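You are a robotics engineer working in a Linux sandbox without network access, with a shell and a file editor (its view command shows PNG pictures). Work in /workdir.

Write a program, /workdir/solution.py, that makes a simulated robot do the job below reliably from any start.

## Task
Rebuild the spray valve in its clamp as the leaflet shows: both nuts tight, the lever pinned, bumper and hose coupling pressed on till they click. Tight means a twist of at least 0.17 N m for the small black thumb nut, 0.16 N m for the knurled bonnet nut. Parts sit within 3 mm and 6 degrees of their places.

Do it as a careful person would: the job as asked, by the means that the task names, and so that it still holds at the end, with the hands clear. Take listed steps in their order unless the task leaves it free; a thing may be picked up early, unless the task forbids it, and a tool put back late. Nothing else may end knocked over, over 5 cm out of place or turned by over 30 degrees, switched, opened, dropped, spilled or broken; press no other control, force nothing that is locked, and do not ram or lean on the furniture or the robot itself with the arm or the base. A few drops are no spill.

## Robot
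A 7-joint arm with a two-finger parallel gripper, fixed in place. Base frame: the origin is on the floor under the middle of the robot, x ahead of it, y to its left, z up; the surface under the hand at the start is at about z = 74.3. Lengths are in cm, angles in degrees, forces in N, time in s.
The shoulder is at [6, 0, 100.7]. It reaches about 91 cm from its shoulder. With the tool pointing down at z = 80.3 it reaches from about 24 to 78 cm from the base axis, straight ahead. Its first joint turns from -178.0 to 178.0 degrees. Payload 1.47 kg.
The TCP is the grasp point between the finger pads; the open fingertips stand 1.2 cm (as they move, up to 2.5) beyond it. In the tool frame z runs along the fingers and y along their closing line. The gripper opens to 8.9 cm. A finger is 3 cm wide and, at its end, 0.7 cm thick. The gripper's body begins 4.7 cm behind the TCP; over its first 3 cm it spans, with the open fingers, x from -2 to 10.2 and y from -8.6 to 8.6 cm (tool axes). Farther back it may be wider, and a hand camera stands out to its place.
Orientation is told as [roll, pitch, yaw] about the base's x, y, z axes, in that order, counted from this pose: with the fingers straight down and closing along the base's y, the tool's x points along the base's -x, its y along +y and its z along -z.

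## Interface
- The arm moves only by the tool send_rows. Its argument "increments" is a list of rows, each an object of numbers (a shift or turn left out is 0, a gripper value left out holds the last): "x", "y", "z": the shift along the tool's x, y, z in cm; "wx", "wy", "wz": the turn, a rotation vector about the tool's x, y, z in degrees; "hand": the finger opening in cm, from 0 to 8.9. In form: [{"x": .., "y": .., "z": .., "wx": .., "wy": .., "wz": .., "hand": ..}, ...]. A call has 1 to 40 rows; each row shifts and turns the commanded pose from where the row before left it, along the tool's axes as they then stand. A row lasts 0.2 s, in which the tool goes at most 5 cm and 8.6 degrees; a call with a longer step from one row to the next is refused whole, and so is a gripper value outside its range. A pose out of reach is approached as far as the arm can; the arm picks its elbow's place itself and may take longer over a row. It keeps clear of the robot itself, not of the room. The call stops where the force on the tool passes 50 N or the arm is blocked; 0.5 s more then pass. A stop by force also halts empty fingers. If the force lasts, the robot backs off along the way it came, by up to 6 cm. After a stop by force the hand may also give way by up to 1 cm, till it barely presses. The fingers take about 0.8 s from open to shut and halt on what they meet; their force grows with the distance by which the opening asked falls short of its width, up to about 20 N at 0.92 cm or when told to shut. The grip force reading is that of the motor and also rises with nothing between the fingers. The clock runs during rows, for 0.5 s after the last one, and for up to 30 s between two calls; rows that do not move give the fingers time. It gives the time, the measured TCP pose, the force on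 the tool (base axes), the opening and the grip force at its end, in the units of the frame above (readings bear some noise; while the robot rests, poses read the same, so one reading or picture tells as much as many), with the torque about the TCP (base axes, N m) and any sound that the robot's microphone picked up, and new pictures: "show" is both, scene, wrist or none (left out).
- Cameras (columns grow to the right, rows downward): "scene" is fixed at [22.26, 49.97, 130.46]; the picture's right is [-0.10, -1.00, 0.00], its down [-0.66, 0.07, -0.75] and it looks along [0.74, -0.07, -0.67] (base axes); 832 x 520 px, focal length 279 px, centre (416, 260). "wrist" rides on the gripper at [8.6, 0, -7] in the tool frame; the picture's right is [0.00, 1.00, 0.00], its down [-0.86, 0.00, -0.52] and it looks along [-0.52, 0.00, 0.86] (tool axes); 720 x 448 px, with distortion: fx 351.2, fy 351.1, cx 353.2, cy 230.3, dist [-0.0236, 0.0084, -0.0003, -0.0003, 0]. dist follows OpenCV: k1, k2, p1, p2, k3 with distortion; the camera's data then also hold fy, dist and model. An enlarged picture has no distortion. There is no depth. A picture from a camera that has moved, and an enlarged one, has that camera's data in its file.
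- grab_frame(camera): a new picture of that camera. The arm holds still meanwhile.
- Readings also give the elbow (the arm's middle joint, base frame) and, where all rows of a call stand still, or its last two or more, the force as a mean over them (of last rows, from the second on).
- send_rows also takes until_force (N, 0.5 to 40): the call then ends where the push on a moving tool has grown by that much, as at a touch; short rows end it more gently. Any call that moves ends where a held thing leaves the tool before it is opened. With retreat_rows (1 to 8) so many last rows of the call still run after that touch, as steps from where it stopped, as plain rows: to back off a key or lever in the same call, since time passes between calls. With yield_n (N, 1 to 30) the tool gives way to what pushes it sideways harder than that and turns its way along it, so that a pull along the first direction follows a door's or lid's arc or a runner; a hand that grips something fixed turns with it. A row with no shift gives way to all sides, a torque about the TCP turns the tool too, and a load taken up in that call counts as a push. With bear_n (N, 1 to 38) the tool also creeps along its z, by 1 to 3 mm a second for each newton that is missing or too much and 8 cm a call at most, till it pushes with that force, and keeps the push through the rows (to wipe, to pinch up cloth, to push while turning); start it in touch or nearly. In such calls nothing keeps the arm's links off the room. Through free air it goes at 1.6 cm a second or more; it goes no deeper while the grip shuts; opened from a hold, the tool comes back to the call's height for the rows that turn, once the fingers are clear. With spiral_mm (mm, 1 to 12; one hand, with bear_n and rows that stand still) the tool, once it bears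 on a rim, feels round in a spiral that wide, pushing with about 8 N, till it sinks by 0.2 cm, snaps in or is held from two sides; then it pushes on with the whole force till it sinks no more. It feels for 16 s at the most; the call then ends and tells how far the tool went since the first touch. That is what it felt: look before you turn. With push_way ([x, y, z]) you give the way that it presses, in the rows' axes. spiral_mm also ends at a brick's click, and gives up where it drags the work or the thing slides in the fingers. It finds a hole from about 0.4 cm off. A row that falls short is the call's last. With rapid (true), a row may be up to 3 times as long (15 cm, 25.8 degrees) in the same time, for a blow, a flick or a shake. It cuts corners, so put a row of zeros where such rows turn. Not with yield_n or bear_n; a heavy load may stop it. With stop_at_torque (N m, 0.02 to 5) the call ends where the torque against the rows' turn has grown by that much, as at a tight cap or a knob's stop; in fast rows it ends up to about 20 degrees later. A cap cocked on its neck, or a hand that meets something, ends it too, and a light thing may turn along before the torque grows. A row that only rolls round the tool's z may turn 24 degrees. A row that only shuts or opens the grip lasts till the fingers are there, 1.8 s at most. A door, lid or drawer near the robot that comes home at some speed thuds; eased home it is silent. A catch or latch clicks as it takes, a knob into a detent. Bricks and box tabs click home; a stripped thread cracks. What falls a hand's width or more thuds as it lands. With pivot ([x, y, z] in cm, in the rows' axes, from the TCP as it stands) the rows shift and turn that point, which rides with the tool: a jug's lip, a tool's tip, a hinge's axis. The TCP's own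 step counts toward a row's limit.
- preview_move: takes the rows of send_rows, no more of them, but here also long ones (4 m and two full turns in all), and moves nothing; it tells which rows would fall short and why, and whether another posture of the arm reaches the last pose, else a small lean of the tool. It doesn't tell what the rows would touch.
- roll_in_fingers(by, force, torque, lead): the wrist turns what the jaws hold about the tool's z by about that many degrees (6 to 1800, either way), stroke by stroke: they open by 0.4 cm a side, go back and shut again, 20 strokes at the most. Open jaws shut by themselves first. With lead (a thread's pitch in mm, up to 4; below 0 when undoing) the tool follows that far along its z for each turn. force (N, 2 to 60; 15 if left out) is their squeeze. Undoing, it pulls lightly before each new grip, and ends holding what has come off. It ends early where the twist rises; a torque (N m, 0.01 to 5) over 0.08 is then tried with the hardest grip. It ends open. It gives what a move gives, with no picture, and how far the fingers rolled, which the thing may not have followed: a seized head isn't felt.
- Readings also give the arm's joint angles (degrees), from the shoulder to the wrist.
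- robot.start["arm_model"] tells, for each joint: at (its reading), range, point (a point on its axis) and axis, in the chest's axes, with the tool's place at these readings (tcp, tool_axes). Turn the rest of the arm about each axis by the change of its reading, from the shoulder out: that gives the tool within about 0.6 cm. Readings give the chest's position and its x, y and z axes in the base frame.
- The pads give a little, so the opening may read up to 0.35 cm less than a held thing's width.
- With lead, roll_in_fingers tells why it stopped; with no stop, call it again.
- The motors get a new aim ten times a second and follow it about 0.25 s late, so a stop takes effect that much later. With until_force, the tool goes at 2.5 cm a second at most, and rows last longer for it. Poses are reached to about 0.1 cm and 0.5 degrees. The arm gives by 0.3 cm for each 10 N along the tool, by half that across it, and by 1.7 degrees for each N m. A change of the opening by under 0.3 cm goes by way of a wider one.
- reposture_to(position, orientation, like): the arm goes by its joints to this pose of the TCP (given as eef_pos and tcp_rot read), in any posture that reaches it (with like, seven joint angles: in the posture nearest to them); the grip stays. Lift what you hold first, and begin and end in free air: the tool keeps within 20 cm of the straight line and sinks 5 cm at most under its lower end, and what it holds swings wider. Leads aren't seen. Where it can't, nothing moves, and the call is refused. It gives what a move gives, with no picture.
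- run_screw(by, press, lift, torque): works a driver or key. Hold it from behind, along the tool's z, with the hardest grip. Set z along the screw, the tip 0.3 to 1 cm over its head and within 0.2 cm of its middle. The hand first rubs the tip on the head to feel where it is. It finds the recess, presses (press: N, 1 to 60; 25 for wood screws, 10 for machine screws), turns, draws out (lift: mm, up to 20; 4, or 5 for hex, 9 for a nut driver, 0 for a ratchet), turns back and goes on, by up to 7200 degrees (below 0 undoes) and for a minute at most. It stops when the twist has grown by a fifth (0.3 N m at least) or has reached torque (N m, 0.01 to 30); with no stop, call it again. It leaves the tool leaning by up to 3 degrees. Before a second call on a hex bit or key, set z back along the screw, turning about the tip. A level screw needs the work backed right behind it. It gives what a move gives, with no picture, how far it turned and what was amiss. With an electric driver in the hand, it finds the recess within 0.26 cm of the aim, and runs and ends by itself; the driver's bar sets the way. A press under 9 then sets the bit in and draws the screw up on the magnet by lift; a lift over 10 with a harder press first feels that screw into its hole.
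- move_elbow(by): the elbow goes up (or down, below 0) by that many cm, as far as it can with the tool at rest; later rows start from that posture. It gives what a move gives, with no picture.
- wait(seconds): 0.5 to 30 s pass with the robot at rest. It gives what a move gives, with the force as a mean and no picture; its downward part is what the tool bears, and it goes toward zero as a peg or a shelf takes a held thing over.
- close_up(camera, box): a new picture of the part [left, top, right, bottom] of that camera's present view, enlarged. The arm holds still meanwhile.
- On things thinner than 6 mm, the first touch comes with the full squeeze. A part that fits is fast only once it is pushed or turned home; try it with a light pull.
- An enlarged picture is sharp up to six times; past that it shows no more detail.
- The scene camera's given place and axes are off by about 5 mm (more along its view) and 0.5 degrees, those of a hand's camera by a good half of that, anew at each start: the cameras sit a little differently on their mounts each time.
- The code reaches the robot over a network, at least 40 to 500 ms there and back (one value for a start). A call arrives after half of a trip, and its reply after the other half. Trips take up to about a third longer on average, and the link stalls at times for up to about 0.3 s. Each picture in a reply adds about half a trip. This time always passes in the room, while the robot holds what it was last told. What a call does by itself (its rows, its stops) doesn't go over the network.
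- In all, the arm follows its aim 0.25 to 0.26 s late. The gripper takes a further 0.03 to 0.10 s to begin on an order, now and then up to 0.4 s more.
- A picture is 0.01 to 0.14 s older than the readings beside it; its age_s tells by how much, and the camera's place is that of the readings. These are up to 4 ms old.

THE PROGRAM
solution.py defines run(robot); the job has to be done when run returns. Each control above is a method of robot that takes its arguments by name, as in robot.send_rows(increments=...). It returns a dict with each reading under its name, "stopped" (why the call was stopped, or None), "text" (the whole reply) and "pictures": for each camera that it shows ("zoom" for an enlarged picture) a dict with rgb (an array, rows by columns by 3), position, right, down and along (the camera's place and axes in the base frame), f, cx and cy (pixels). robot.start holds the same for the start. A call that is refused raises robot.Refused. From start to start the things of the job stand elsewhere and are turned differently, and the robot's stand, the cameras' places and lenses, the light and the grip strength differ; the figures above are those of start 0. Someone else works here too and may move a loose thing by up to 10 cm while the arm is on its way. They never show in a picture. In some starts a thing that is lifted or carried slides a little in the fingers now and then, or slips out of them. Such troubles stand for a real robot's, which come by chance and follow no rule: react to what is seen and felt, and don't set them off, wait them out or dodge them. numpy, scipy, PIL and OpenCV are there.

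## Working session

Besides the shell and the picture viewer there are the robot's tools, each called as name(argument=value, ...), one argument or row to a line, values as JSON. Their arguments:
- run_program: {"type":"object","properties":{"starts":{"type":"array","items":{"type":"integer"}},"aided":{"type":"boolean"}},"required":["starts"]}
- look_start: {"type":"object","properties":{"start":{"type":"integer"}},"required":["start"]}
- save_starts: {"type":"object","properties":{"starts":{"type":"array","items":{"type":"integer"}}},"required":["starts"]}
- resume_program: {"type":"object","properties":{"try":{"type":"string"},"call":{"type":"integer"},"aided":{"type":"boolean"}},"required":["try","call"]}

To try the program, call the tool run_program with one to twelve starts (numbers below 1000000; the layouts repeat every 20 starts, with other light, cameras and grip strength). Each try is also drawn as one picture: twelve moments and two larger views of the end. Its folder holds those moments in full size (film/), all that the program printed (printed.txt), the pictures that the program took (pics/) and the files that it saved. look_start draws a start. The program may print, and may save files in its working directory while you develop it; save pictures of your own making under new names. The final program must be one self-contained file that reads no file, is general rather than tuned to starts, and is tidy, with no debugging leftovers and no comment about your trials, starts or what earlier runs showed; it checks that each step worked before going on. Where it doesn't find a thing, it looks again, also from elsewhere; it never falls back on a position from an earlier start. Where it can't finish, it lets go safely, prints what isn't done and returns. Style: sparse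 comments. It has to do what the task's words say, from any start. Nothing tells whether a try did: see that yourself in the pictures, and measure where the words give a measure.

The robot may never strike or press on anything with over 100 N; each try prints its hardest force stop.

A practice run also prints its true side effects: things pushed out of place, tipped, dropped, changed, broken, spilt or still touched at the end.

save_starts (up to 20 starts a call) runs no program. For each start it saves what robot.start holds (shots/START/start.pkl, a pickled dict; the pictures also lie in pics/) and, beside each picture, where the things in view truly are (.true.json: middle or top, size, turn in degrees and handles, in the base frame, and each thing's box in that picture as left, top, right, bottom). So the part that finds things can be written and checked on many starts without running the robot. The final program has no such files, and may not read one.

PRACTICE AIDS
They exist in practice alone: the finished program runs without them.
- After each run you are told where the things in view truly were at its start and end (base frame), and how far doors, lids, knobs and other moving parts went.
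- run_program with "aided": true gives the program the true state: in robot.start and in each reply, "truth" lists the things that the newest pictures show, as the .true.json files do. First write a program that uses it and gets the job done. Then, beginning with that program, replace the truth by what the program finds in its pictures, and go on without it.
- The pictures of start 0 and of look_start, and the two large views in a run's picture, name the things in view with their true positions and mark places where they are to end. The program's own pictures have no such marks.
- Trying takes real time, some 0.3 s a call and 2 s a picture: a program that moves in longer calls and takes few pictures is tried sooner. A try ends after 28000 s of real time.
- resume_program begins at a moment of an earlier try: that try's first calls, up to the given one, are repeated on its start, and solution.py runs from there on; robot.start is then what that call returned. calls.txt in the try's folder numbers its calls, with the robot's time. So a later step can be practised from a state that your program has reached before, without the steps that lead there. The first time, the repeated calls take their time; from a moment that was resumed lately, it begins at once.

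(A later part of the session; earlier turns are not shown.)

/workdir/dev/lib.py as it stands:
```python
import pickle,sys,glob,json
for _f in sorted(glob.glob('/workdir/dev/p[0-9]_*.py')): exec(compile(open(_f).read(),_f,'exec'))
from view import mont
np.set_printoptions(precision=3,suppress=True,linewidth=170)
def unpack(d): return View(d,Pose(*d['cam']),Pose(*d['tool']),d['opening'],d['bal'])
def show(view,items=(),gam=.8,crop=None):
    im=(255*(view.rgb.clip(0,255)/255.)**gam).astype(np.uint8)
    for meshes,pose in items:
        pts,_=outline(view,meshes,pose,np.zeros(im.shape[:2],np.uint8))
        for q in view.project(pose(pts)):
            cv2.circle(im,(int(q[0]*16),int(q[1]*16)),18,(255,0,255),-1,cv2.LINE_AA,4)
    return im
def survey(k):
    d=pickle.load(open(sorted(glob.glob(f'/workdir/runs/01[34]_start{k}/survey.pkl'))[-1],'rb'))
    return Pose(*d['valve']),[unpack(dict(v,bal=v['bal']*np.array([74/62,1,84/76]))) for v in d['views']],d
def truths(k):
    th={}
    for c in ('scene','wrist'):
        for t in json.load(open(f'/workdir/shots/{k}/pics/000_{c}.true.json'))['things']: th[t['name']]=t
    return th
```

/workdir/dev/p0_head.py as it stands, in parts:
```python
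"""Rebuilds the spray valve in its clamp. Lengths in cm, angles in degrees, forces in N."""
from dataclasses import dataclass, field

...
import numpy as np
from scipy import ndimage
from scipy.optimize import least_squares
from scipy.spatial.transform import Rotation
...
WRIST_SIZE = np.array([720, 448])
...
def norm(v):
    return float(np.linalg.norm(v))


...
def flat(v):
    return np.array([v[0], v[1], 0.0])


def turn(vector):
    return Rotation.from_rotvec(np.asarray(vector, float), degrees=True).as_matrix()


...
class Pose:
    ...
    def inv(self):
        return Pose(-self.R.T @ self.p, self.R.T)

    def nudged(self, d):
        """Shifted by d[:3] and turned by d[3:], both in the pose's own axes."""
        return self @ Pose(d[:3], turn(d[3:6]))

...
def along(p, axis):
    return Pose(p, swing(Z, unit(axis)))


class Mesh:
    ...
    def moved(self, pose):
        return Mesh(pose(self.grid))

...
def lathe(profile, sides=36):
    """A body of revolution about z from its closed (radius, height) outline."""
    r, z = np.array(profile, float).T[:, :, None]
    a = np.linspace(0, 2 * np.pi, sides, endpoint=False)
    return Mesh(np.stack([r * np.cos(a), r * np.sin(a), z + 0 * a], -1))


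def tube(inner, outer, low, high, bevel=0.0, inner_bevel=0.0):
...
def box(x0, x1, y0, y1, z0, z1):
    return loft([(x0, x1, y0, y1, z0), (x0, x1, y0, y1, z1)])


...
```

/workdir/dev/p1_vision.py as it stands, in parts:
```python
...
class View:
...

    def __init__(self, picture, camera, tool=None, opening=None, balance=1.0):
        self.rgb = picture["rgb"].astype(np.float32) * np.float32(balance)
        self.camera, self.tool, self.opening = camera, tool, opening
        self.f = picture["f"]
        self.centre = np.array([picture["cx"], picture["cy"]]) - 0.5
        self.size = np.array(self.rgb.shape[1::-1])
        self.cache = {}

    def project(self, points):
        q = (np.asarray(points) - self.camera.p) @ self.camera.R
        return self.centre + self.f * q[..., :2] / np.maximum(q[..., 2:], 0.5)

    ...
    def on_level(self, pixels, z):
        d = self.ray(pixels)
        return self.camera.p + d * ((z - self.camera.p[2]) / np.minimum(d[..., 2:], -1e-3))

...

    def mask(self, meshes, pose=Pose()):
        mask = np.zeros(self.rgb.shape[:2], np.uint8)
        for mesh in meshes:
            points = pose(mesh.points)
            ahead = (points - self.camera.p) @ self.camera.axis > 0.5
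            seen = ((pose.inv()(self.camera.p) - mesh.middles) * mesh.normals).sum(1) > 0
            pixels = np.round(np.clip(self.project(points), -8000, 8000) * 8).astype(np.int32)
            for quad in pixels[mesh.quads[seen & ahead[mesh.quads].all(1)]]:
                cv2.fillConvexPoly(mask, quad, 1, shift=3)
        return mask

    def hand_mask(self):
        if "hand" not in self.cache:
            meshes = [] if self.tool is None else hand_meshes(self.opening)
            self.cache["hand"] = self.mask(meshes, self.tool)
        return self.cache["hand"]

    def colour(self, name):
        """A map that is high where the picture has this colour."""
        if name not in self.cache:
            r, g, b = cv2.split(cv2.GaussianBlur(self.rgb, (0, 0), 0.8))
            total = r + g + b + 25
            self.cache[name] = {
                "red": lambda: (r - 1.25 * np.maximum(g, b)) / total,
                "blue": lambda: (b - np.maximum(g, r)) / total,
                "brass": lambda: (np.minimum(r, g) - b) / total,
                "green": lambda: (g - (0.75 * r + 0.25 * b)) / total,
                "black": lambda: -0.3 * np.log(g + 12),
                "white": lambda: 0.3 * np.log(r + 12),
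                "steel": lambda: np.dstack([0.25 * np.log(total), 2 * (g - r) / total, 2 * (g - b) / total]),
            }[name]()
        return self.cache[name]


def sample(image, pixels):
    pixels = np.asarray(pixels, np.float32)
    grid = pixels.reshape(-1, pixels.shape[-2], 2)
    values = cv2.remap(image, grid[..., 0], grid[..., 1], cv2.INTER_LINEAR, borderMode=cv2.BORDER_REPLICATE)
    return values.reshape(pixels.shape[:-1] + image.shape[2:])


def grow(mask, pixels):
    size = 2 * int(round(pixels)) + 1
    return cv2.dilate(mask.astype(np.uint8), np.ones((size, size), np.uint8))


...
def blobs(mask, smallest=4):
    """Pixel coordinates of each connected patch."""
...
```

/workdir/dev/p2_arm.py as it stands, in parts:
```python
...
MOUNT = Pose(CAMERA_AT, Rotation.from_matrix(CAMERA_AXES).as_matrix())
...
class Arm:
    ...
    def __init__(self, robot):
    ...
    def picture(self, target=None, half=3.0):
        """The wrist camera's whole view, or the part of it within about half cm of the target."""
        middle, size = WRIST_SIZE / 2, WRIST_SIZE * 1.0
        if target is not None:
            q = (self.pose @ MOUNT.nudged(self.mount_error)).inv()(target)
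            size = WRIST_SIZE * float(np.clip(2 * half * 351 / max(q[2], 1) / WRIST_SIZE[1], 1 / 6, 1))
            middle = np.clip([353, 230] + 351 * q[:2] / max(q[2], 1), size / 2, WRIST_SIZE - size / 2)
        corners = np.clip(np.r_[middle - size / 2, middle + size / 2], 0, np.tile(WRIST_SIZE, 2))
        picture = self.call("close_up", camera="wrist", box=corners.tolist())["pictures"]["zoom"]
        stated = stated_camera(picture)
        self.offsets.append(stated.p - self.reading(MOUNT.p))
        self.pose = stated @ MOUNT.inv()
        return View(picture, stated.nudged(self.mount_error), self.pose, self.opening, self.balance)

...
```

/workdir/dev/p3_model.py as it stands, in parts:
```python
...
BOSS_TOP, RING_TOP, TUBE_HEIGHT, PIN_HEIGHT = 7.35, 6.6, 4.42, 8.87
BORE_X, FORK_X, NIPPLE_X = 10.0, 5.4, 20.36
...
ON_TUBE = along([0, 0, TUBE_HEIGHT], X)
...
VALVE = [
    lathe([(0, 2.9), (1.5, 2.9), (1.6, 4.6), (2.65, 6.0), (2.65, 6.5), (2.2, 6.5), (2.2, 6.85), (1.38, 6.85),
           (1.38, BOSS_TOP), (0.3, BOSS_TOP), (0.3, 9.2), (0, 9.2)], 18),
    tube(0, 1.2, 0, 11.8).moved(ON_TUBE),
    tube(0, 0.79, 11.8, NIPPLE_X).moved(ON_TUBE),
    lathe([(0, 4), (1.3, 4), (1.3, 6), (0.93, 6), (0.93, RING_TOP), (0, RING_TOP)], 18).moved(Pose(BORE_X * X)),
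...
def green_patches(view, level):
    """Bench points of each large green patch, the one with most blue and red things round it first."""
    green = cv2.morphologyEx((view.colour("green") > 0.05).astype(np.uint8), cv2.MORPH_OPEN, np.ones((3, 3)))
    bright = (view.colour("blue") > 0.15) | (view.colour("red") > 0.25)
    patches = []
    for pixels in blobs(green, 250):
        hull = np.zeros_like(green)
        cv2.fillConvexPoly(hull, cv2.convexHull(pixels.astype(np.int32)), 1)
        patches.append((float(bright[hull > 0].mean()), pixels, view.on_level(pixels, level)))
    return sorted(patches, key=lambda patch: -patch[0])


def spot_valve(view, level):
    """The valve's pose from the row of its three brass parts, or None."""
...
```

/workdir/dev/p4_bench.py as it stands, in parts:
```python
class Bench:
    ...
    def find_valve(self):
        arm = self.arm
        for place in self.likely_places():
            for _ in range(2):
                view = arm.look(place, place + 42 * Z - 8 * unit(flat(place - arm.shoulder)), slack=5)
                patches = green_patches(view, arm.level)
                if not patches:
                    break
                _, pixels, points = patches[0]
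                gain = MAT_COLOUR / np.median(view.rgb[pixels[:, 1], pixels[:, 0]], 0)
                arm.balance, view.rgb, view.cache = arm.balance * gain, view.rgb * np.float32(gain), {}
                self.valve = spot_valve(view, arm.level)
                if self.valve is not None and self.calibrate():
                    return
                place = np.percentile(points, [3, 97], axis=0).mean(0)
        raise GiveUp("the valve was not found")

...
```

View /workdir/pics/m.png

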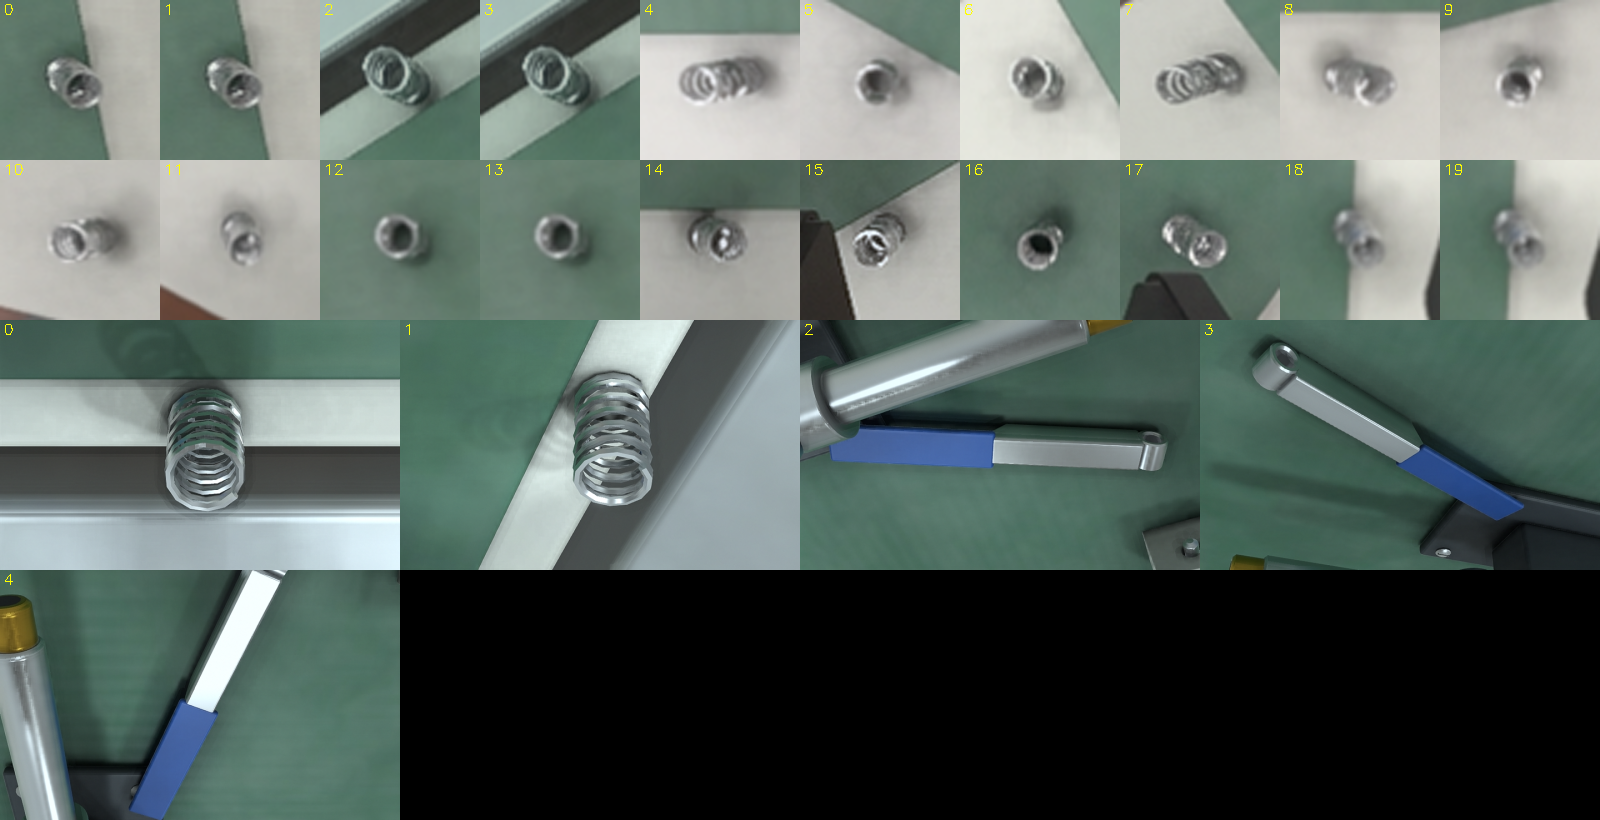

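```bash
cd /workdir/dev; python3 - <<'E'
s=open('p1_vision.py').read()
a=s.index('    def colour(self, name):'); b=s.index('def sample(')
s=s[:a]+'''    def recoloured(self, gain):
        self.rgb, self.cache = self.rgb * np.float32(gain), {}
        return self

    def disc(self, width):
        size = max(3, int(width * self.density) // 2 * 2 + 1)
        return cv2.getStructuringElement(cv2.MORPH_ELLIPSE, (size, size))

    def colour(self, name):
        """A map that is high where the picture has this colour or texture."""
        if name not in self.cache:
            r, g, b = cv2.split(cv2.GaussianBlur(self.rgb, (0, 0), 0.8))
            total = r + g + b + 25
            self.cache[name] = {
                "red": lambda: (r - 1.25 * np.maximum(g, b)) / total,
                "blue": lambda: (b - np.maximum(g, r)) / total,
                "brass": lambda: (np.minimum(r, g) - b) / total,
                "green": lambda: (g - (0.75 * r + 0.25 * b)) / total,
                "black": lambda: 0.3 * np.log(100 / (g + 12)) - 3 * np.maximum(
                    (np.ptp([r, g, b], axis=0) - 4) / total - 0.02, 0),
                "white": lambda: 0.3 * np.log(r + 12),
                "steel": lambda: np.dstack([0.25 * np.log(total), 2 * (g - r) / total, 2 * (g - b) / total]),
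                "dotted": self.dotted,
                "coil": lambda: self.coil(total),
            }[name]()
        return self.cache[name]

    def dotted(self):
        grey = cv2.GaussianBlur(self.rgb.mean(2), (0, 0), max(0.5, 0.03 * self.density))
        ground = cv2.morphologyEx(grey, cv2.MORPH_CLOSE, self.disc(0.4))
        depth = (ground - grey) / (ground + 10) * (ground > 110)
        return cv2.dilate(depth, self.disc(0.55))

    def coil(self, total):
        shade = np.log(total)
        slope = np.hypot(cv2.Sobel(shade, -1, 1, 0), cv2.Sobel(shade, -1, 0, 1)) / 8
        slope = cv2.morphologyEx(slope, cv2.MORPH_CLOSE, self.disc(0.3))
        return 0.12 * np.log(cv2.morphologyEx(slope, cv2.MORPH_OPEN, self.disc(0.7)) / 0.03 + 0.3)


'''+s[b:]
s=s.replace('''    def __init__(self, picture, camera, tool=None, opening=None, balance=1.0):''','''    def __init__(self, picture, camera, tool=None, opening=None, balance=1.0, distance=28.0):''')
s=s.replace('''        self.f = picture["f"]
''','''        self.f = picture["f"]
        self.density = self.f / distance
''')
s=s.replace('''    def mask(self, meshes, pose=Pose()):
        mask = np.zeros(self.rgb.shape[:2], np.uint8)
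''','''    def mask(self, meshes, pose=Pose()):
        mask = np.zeros(self.rgb.shape[:2], np.uint8)
''')
open('p1_vision.py','w').write(s)
s=open('p2_arm.py').read()
s=s.replace('''        middle, size = WRIST_SIZE / 2, WRIST_SIZE * 1.0
        if target is not None:
            q = (self.pose @ MOUNT.nudged(self.mount_error)).inv()(target)
''','''        middle, size, q = WRIST_SIZE / 2, WRIST_SIZE * 1.0, 28 * Z
        if target is not None:
            q = (self.pose @ MOUNT.nudged(self.mount_error)).inv()(target)
''').replace("self.pose, self.opening, self.balance)","self.pose, self.opening, self.balance, max(q[2], 5))")
open('p2_arm.py','w').write(s)
s=open('p3_model.py').read()
s=s.replace('''    green = cv2.morphologyEx((view.colour("green") > 0.05).astype(np.uint8), cv2.MORPH_OPEN, np.ones((3, 3)))
''','''    grey = view.rgb.mean(2)
    light = np.median(view.rgb[grey >= np.percentile(grey, 75)], 0) + 1
    view = copy(view).recoloured(light.mean() / light)
    green = cv2.morphologyEx((view.colour("green") > 0.045).astype(np.uint8), cv2.MORPH_OPEN, np.ones((3, 3)))
''')
open('p3_model.py','w').write(s)
s=open('p0_head.py').read()
s=s.replace("from dataclasses import","from copy import copy\nfrom dataclasses import").replace("from scipy import ndimage\n","")
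open('p0_head.py','w').write(s)
s=open('p4_bench.py').read()
s=s.replace('''                arm.balance, view.rgb, view.cache = arm.balance * gain, view.rgb * np.float32(gain), {}
                self.valve = spot_valve(view, arm.level)
''','''                arm.balance = arm.balance * gain
                self.valve = spot_valve(view.recoloured(gain), arm.level)
''')
open('p5_bench.py','w').write(s)
E
rm p4_bench.py
cat > p4_parts.py <<'E'
# ---------------------------------------------------------------- the parts

@dataclass(eq=False)
class Part:
    """A part in its own frame; it goes into its seat along its -z."""
    name: str
    colour: str
    shown: list                 # the meshes that have the colour
    seat: Pose                  # its place on the valve
    rests: list                 # the ways in which it can lie on the bench
    width: float                # across the fingers
    hold: float                 # where along z the fingers take it
    bare: float                 # the fingers stay above this z
    tail: list = field(default_factory=list)

    @property
    def meshes(self):
        return self.shown + self.tail

    @property
    def centre(self):
        points = np.concatenate([mesh.points for mesh in self.shown])
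        return (points.min(0) + points.max(0)) / 2


def lying(radius, slope=0.0):
    return Pose(radius * Z, turn(Y * (90 + slope)))


UPRIGHT = Pose()
GASKET = Part("gasket", "red", [tube(1.44, 2.1, 0, 0.47, 0.05, 0.08)], Pose(6.85 * Z), [UPRIGHT], 4.2, 0.3, 0.07)
FACE = Part("spray face", "dotted", [tube(1.1, 2.0, 0.88, 0.9)], Pose(BOSS_TOP * Z), [UPRIGHT], 4.2, 0.55, 0.15,
            [tube(0.34, 2.1, 0, 0.9)])
THUMB_NUT = Part("thumb nut", "black", [tube(0, 1.23, 0, 1.18)], Pose(8.25 * Z), [UPRIGHT, lying(1.23)],
                 2.46, 0.75, 0.25)
BUMPER = Part("bumper", "blue", [tube(2.21, 2.85, 0, 2.48, 0.05, 0.17)], Pose(6.0 * Z), [UPRIGHT, lying(2.85)],
              5.7, 1.6, 0.6)
SPRING = Part("spring", "coil", [tube(0, 0.6, 0, 1.8, 0.04)], Pose([BORE_X, 0, 3.65]), [UPRIGHT, lying(0.6)],
              1.2, 1.4, 0.9)
STEM = Part("stem", "brass", [tube(0, 0.59, 0, 0.96, 0.07), tube(0, 0.29, 0.5, 2.8, 0.1)], Pose([BORE_X, 0, 5.45]),
            [UPRIGHT, lying(0.59)], 0.58, 2.25, 1.5)
BONNET_NUT = Part("bonnet nut", "brass", [tube(0, 1.4, 0, 1.4)], Pose([BORE_X, 0, 6.0]), [UPRIGHT, lying(1.4)],
                  2.8, 0.9, 0.35)
SLEEVE = Part("sleeve", "blue", [tube(0.85, 1.34, 0, 6.8)], ON_TUBE + 11.8 * X, [lying(1.34), UPRIGHT], 2.68, 3.9, 0.5)
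COUPLING = Part("coupling", "brass", [lathe([(0, 0), (1.18, 0), (1.18, 2.04), (0.9, 2.32), (0, 2.32)])],
                ON_TUBE + 19.0 * X, [lying(1.18), UPRIGHT], 2.36, 1.2, 0.1, [tube(0, 0.68, 2.32, 3.12)])
LEVER = Part("lever", "blue", [box(6.05, 12.2, -0.8, 0.8, 0.3, 0.55)], Pose([FORK_X, 0, PIN_HEIGHT]),
             [Pose(0.57 * Z)], 1.1, 0.1, -0.42,
             [box(0.4, 5.8, -0.55, 0.55, -0.55, 0.55), tube(0, 0.6, -0.55, 0.55).moved(along([0, 0, 0], Y))])
PIN = Part("pin", "red", [lathe([(0, 2.82), (0.59, 2.82), (0.59, 3.6), (0.49, 3.7), (0, 3.7)])],
           along([FORK_X, 1.78, PIN_HEIGHT], -Y), [lying(1.76), lying(0.3, -5.5)], 1.18, 3.26, 2.8,
           [tube(0, 0.3, 0, 2.82, 0.08)])
PARTS = [GASKET, FACE, THUMB_NUT, BUMPER, SPRING, STEM, BONNET_NUT, SLEEVE, COUPLING, LEVER, PIN]
THRESHOLDS = {"red": 0.13, "blue": 0.07, "brass": 0.08, "black": 0.0, "dotted": 0.07, "coil": 0.03}


def match(view, signs, part, pose, reach):
    """Slides the part's outline over the colour map; gives the best score and the pose that has it."""
    middle = pose(part.centre)
    scale, mask = view.scale(middle), view.mask(part.shown, pose)
    halo = grow(mask, 0.45 * scale) - grow(mask, 0.15 * scale)
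    x, y, w, h = cv2.boundingRect(halo)
    if not mask.any() or not halo.any():
        return -1.0, pose
    pad = int(reach * scale) + 1
    window = cv2.copyMakeBorder(signs, *[pad] * 4, cv2.BORDER_CONSTANT)[y:y + h + 2 * pad, x:x + w + 2 * pad]
    inside, outside = (m[y:y + h, x:x + w].astype(np.float32) / m.sum() for m in (mask, halo))
    score = (cv2.matchTemplate(window, inside, cv2.TM_CCORR)
             - 1.5 * cv2.matchTemplate((window > 0).astype(np.float32), outside, cv2.TM_CCORR))
    _, best, _, place = cv2.minMaxLoc(cv2.GaussianBlur(score, (0, 0), 0.05 * scale))
    return best, pose + (view.on_level(view.project(middle) + place - pad, middle[2]) - middle)


def oddness(view, meshes, pose):
    """How unlike its surroundings the picture is where these meshes would show."""
    mask = view.mask(meshes, pose) > 0
    around = grow(mask, view.scale(pose.p)) > grow(mask, 0.4 * view.scale(pose.p))
    if mask.sum() < 5 or around.sum() < 5:
        return 0.0
    shades = view.colour("steel")
    return float(np.median(np.linalg.norm(shades[mask] - np.median(shades[around], 0), axis=1)))


def sightings(view, part, level_at, hidden, allowed):
    """(score, pose) for each patch of the view that could be the part, lying on the bench."""
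    coloured = view.colour(part.colour) > THRESHOLDS[part.colour]
    signs = np.where(hidden | view.hand_mask(), 0, 2 * coloured - 1).astype(np.float32)
    found = []
    for pixels in blobs(signs > 0, 0.3 * view.density ** 2):
        ground = view.on_level(pixels.mean(0), level_at(None) + 1)
        if not allowed(ground):
            continue
        options = []
        for rest in part.rests:
            for yaw in [0] if rest is UPRIGHT else range(0, 180, 15):
                pose = Pose(level_at(ground) * Z, turn(Z * yaw)) @ rest
                middle = pose(part.centre)
                pose = pose + (view.on_level(pixels.mean(0), middle[2]) - middle)
                if not 0.3 < len(pixels) / max(int(view.mask(part.shown, pose).sum()), 1) < 4:
                    break
                score, pose = match(view, signs, part, pose, 0.4 + 0.3 * part.width)
                options.append((score - 0.08 * (rest is not part.rests[0]), pose))
        score, pose = max(options, key=lambda option: option[0], default=(0, None))
        if score > 0.25:
            if part.tail and part is not FACE:
                middle = Pose(pose(part.centre))
                other = middle @ Pose(R=turn(180 * Z)) @ middle.inv() @ pose
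                pose = max(pose, other, key=lambda way: oddness(view, part.tail, way))
            found.append((score, pose))
    return found


E
cat > t1.py <<'E'
from lib import *
import time
NAMES=dict(zip(PARTS,['face gasket','spray face','small black thumb nut','rubber bumper','valve spring','valve stem','knurled bonnet nut','grip sleeve','hose coupling','squeeze lever','pivot pin']))
def tcentre(part,pose):
    p=np.concatenate([m.points for m in part.meshes]); return pose((p.min(0)+p.max(0))/2)
def run(k,parts):
    V,vs,d=survey(k); T=truths(k); out=[]
    def allowed(p):
        q=V.inv()(p); return -22<q[0]<52 and -32<q[1]<17
    def level(p):
        if p is None: return 74.3
        q=V.inv()(p); return 74.3-.3*(not(-14<q[0]<33.3 and -20<q[1]<10.7))
    hid=[grow(v.mask(VALVE,V),3) for v in vs]
    for part in parts:
        S=[s for v,h in zip(vs,hid) for s in sightings(v,part,level,h,allowed)]
        t=T.get(NAMES[part])
        if not t: continue
        e=lambda s:norm(flat(tcentre(part,s[1])-t['centre']))
        good=[round(s[0],2) for s in S if e(s)<1.0]; bad=[(round(s[0],2),V.inv()(s[1].p)[:2].round().astype(int).tolist()) for s in S if e(s)>=1.0]
        if max(good,default=0)<max([b[0] for b in bad],default=0)+.15 or max(good,default=0)<.6: out.append((part.name,good,sorted(bad)[::-1][:4]))
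    return out
if __name__=='__main__':
    from multiprocessing import Pool
    cv2.setNumThreads(1)
    ix=[int(a) for a in sys.argv[1:]] or range(11)
    def f(k): return run(k,[PARTS[i] for i in ix])
    t0=time.time()
    for k,o in enumerate(Pool(2).map(f,range(20))):
        for r in o: print(k,*r)
    print(time.time()-t0)
E
python3 t1.py
```

```text
multiprocessing.pool.RemoteTraceback: 
"""
Traceback (most recent call last):
  File "/workdir/dev/t1.py", line 26, in f
    def f(k): return run(k,[PARTS[i] for i in ix])
                     ~~~^^^^^^^^^^^^^^^^^^^^^^^^^^
  File "/workdir/dev/t1.py", line 15, in run
    S=[s for v,h in zip(vs,hid) for s in sightings(v,part,level,h,allowed)]
                                         ~~~~~~~~~^^^^^^^^^^^^^^^^^^^^^^^^
  File "/workdir/dev/p4_parts.py", line 101, in sightings
    score, pose = match(view, signs, part, pose, 0.4 + 0.3 * part.width)
                  ~~~~~^^^^^^^^^^^^^^^^^^^^^^^^^^^^^^^^^^^^^^^^^^^^^^^^^
  File "/workdir/dev/p4_parts.py", line 68, in match
    score = (cv2.matchTemplate(window, inside, cv2.TM_CCORR)
             ~~~~~~~~~~~~~~~~~^^^^^^^^^^^^^^^^^^^^^^^^^^^^^^
cv2.error: OpenCV(4.12.0) /io/opencv/modules/imgproc/src/templmatch.cpp:1168: error: (-215:Assertion failed) (depth == CV_8U || depth == CV_32F) && type == _templ.type() && _img.dims() <= 2 in function 'matchTemplate'

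"""

The above exception was the direct cause of the following exception:

Traceback (most recent call last):
  File "/workdir/dev/t1.py", line 28, in <module>
    for k,o in enumerate(Pool(2).map(f,range(20))):
                         ~~~~~~~~~~~^^^^^^^^^^^^^
cv2.error: OpenCV(4.12.0) /io/opencv/modules/imgproc/src/templmatch.cpp:1168: error: (-215:Assertion failed) (depth == CV_8U || depth == CV_32F) && type == _templ.type() && _img.dims() <= 2 in function 'matchTemplate'
```

```bash
cd /workdir/dev; sed -i 's|(m\[y:y + h, x:x + w\].astype(np.float32) / m.sum() for m|(np.float32(m[y:y + h, x:x + w] / m.sum()) for m|' p4_parts.py; python3 t1.py
```

```text
0 spring [0.91] [(0.78, [14, -23]), (0.75, [14, -23]), (0.74, [14, -23]), (0.69, [13, -24])]
0 stem [0.6, 0.46, 0.68, 0.54] [(0.54, [0, -5]), (0.52, [30, -15]), (0.43, [29, -16]), (0.43, [0, -4])]
0 bonnet nut [0.56, 0.7] [(0.59, [30, -16]), (0.58, [30, -16]), (0.46, [30, -16])]
0 coupling [0.84, 0.86, 0.61] [(0.81, [-1, -4]), (0.57, [-1, -5])]
0 lever [0.69, 0.6, 0.62] [(0.54, [39, -9]), (0.51, [-13, -2]), (0.32, [40, -9]), (0.27, [38, -9])]
1 spring [0.64, 0.61, 0.82] [(0.88, [12, -7]), (0.87, [11, 6]), (0.78, [10, 5]), (0.63, [26, -9])]
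1 bonnet nut [0.85, 0.77] [(0.76, [30, -16]), (0.58, [30, -16]), (0.57, [31, -16])]
1 coupling [0.85, 0.85, 0.88] [(0.89, [17, 6]), (0.86, [18, 7]), (0.26, [9, 5])]
2 spring [0.78, 0.79, 0.76] [(0.77, [11, -27]), (0.76, [32, -15]), (0.7, [-9, -6]), (0.61, [16, -6])]
2 bonnet nut [0.84] [(0.78, [30, -15]), (0.6, [30, -16]), (0.43, [48, -29])]
2 coupling [0.83, 0.86] [(0.86, [7, 9]), (0.63, [49, -30])]
3 spray face [0.52, 0.54, 0.54] []
3 spring [0.97] [(0.96, [-4, 10]), (0.72, [28, 9]), (0.7, [22, -8]), (0.59, [-4, 9])]
3 bonnet nut [0.85] [(0.81, [30, -15]), (0.58, [30, -16]), (0.49, [30, -16])]
3 coupling [0.57, 0.82, 0.85] [(0.85, [28, 10])]
3 lever [0.49, 0.47] [(0.79, [8, 4]), (0.39, [21, -8]), (0.3, [38, -8]), (0.28, [38, -8])]
4 bonnet nut [0.71, 0.8] [(0.76, [30, -17]), (0.7, [8, -23]), (0.65, [30, -16]), (0.61, [30, -16])]
4 coupling [0.82, 0.86, 0.85] [(0.88, [6, -23]), (0.87, [6, -25]), (0.86, [8, -24]), (0.47, [48, -30])]
5 spring [0.69, 0.59] [(0.84, [7, -5]), (0.67, [19, -21]), (0.6, [11, -28]), (0.59, [23, -13])]
5 bonnet nut [0.61, 0.27, 0.86, 0.66] [(0.75, [30, -16]), (0.59, [30, -16]), (0.58, [30, -16])]
5 coupling [0.84, 0.83, 0.88] [(0.87, [18, -20]), (0.86, [19, -19]), (0.72, [18, -21]), (0.3, [17, -19])]
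6 spray face [0.58, 0.49] []
6 spring [] [(0.77, [21, -8]), (0.72, [27, -24]), (0.67, [27, -23]), (0.62, [12, -27])]
6 stem [0.64, 0.69] [(0.66, [48, -30]), (0.31, [45, -5]), (0.29, [30, -15]), (0.27, [32, -16])]
6 bonnet nut [0.79] [(0.81, [30, -15]), (0.55, [30, -16]), (0.43, [49, -30])]
6 coupling [0.81, 0.81] [(0.88, [45, -5]), (0.53, [49, -28])]
6 lever [0.5, 0.45] [(0.48, [21, -8]), (0.33, [38, -8]), (0.29, [38, -8])]
6 pin [0.4, 0.56] []
7 stem [0.61, 0.63] [(0.52, [10, -9]), (0.43, [29, -16]), (0.31, [29, -16]), (0.31, [9, -8])]
7 bonnet nut [0.85, 0.85, 0.45, 0.9, 0.76] [(0.8, [30, -17]), (0.59, [30, -16]), (0.58, [30, -16]), (0.26, [29, -16])]
7 coupling [0.29, 0.83, 0.81, 0.86] [(0.89, [8, -8]), (0.89, [8, -9]), (0.88, [8, -9]), (0.85, [8, -8])]
8 bonnet nut [0.83, 0.82] [(0.8, [30, -17]), (0.57, [30, -16]), (0.55, [30, -16])]
8 coupling [0.81, 0.83, 0.85] [(0.87, [25, -22]), (0.86, [25, -20])]
8 lever [0.33, 0.71] [(0.65, [16, -21]), (0.64, [16, -21]), (0.48, [21, -8]), (0.29, [21, -9])]
9 bonnet nut [0.93] [(0.79, [30, -17]), (0.58, [30, -16]), (0.58, [-9, -2]), (0.57, [30, -16])]
9 coupling [0.81, 0.83, 0.85] [(0.91, [-11, -2]), (0.67, [-9, -3]), (0.46, [48, -30])]
10 bonnet nut [0.77] [(0.74, [30, -16]), (0.67, [31, -16]), (0.58, [30, -16])]
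10 coupling [0.83, 0.84, 0.86] [(0.87, [1, 10])]
11 spring [0.64, 0.72, 0.84] [(0.84, [21, -23]), (0.79, [14, -28]), (0.62, [22, -23]), (0.62, [-4, -20])]
11 stem [0.63, 0.67] [(0.54, [13, -4]), (0.49, [30, -15]), (0.47, [14, -3]), (0.45, [29, -16])]
11 bonnet nut [0.69, 0.46] [(0.66, [12, -4]), (0.59, [30, -16]), (0.58, [30, -16]), (0.43, [30, -16])]
11 coupling [0.49, 0.83, 0.83, 0.4] [(0.74, [14, -3]), (0.71, [12, -2]), (0.48, [12, -3])]
12 stem [0.49, 0.49] [(0.41, [29, -16]), (0.35, [-1, -24]), (0.31, [32, -16]), (0.27, [29, -17])]
12 bonnet nut [0.75, 0.76] [(0.79, [30, -17]), (0.57, [30, -16]), (0.56, [30, -16])]
12 coupling [0.83, 0.83, 0.85] [(0.86, [-2, -25]), (0.83, [-2, -23])]
13 spring [0.88, 0.88] [(0.76, [15, 7]), (0.73, [-17, -27]), (0.62, [31, 17]), (0.56, [16, 7])]
13 bonnet nut [0.74] [(0.74, [30, -15]), (0.59, [30, -16]), (0.58, [30, -16])]
13 coupling [0.84, 0.85, 0.86] [(0.86, [10, -23])]
13 pin [0.52, 0.76] [(0.65, [22, -11]), (0.29, [-9, -9])]
14 spring [0.76, 0.88, 0.92] [(0.9, [-8, -3]), (0.8, [11, 10]), (0.59, [23, -14]), (0.57, [0, 5])]
14 bonnet nut [0.83] [(0.75, [30, -17]), (0.57, [31, -16]), (0.57, [30, -16]), (0.43, [49, -29])]
14 coupling [0.8, 0.8, 0.85] [(0.87, [0, 6]), (0.62, [48, -30])]
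15 spring [0.79, 0.87] [(0.79, [-8, -6]), (0.65, [10, -10]), (0.59, [-8, -6]), (0.57, [10, -21])]
15 bonnet nut [0.72, 0.64, 0.76, 0.75] [(0.8, [30, -17]), (0.59, [30, -16]), (0.56, [30, -16]), (0.5, [30, -16])]
15 coupling [0.83, 0.81, 0.84] [(0.88, [9, -22]), (0.88, [9, -24]), (0.87, [9, -22]), (0.74, [11, -24])]
15 lever [] [(0.76, [45, -30]), (0.49, [21, -8]), (0.3, [38, -8]), (0.27, [38, -8])]
16 spring [0.65, 0.65, 0.83] [(0.83, [4, 8]), (0.78, [-12, 9]), (0.72, [32, -16]), (0.72, [22, -11])]
16 bonnet nut [0.88, 0.79, 0.87, 0.76] [(0.76, [30, -15]), (0.56, [30, -16]), (0.29, [49, -29])]
16 coupling [0.82, 0.83] [(0.88, [7, -7]), (0.88, [7, -9]), (0.87, [7, -9]), (0.86, [7, -8])]
17 bonnet nut [0.8, 0.79] [(0.8, [30, -17]), (0.64, [27, -15]), (0.58, [30, -16]), (0.55, [30, -16])]
17 coupling [0.31, 0.83, 0.78, 0.85] [(0.87, [25, -16]), (0.77, [24, -15]), (0.6, [25, -14])]
18 spring [0.82, 0.86, 0.32] [(0.76, [-1, 3]), (0.66, [20, -22]), (0.53, [7, -6]), (0.52, [23, -14])]
18 coupling [0.38, 0.84, 0.86, 0.41] [(0.85, [18, -22]), (0.83, [19, -23]), (0.83, [17, -22])]
19 spring [0.8, 0.79] [(0.71, [6, -18]), (0.65, [-7, -28]), (0.6, [6, -18]), (0.58, [22, -14])]
19 stem [0.4, 0.6] [(0.48, [29, -16]), (0.43, [6, -7]), (0.31, [5, -6]), (0.27, [32, -16])]
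19 coupling [0.83, 0.87, 0.86] [(0.9, [4, -5]), (0.85, [5, -6]), (0.8, [6, -7]), (0.73, [5, -8])]
19 pin [0.59, 0.73] [(0.66, [22, -11]), (0.31, [-8, -16])]
329.4507873058319
```

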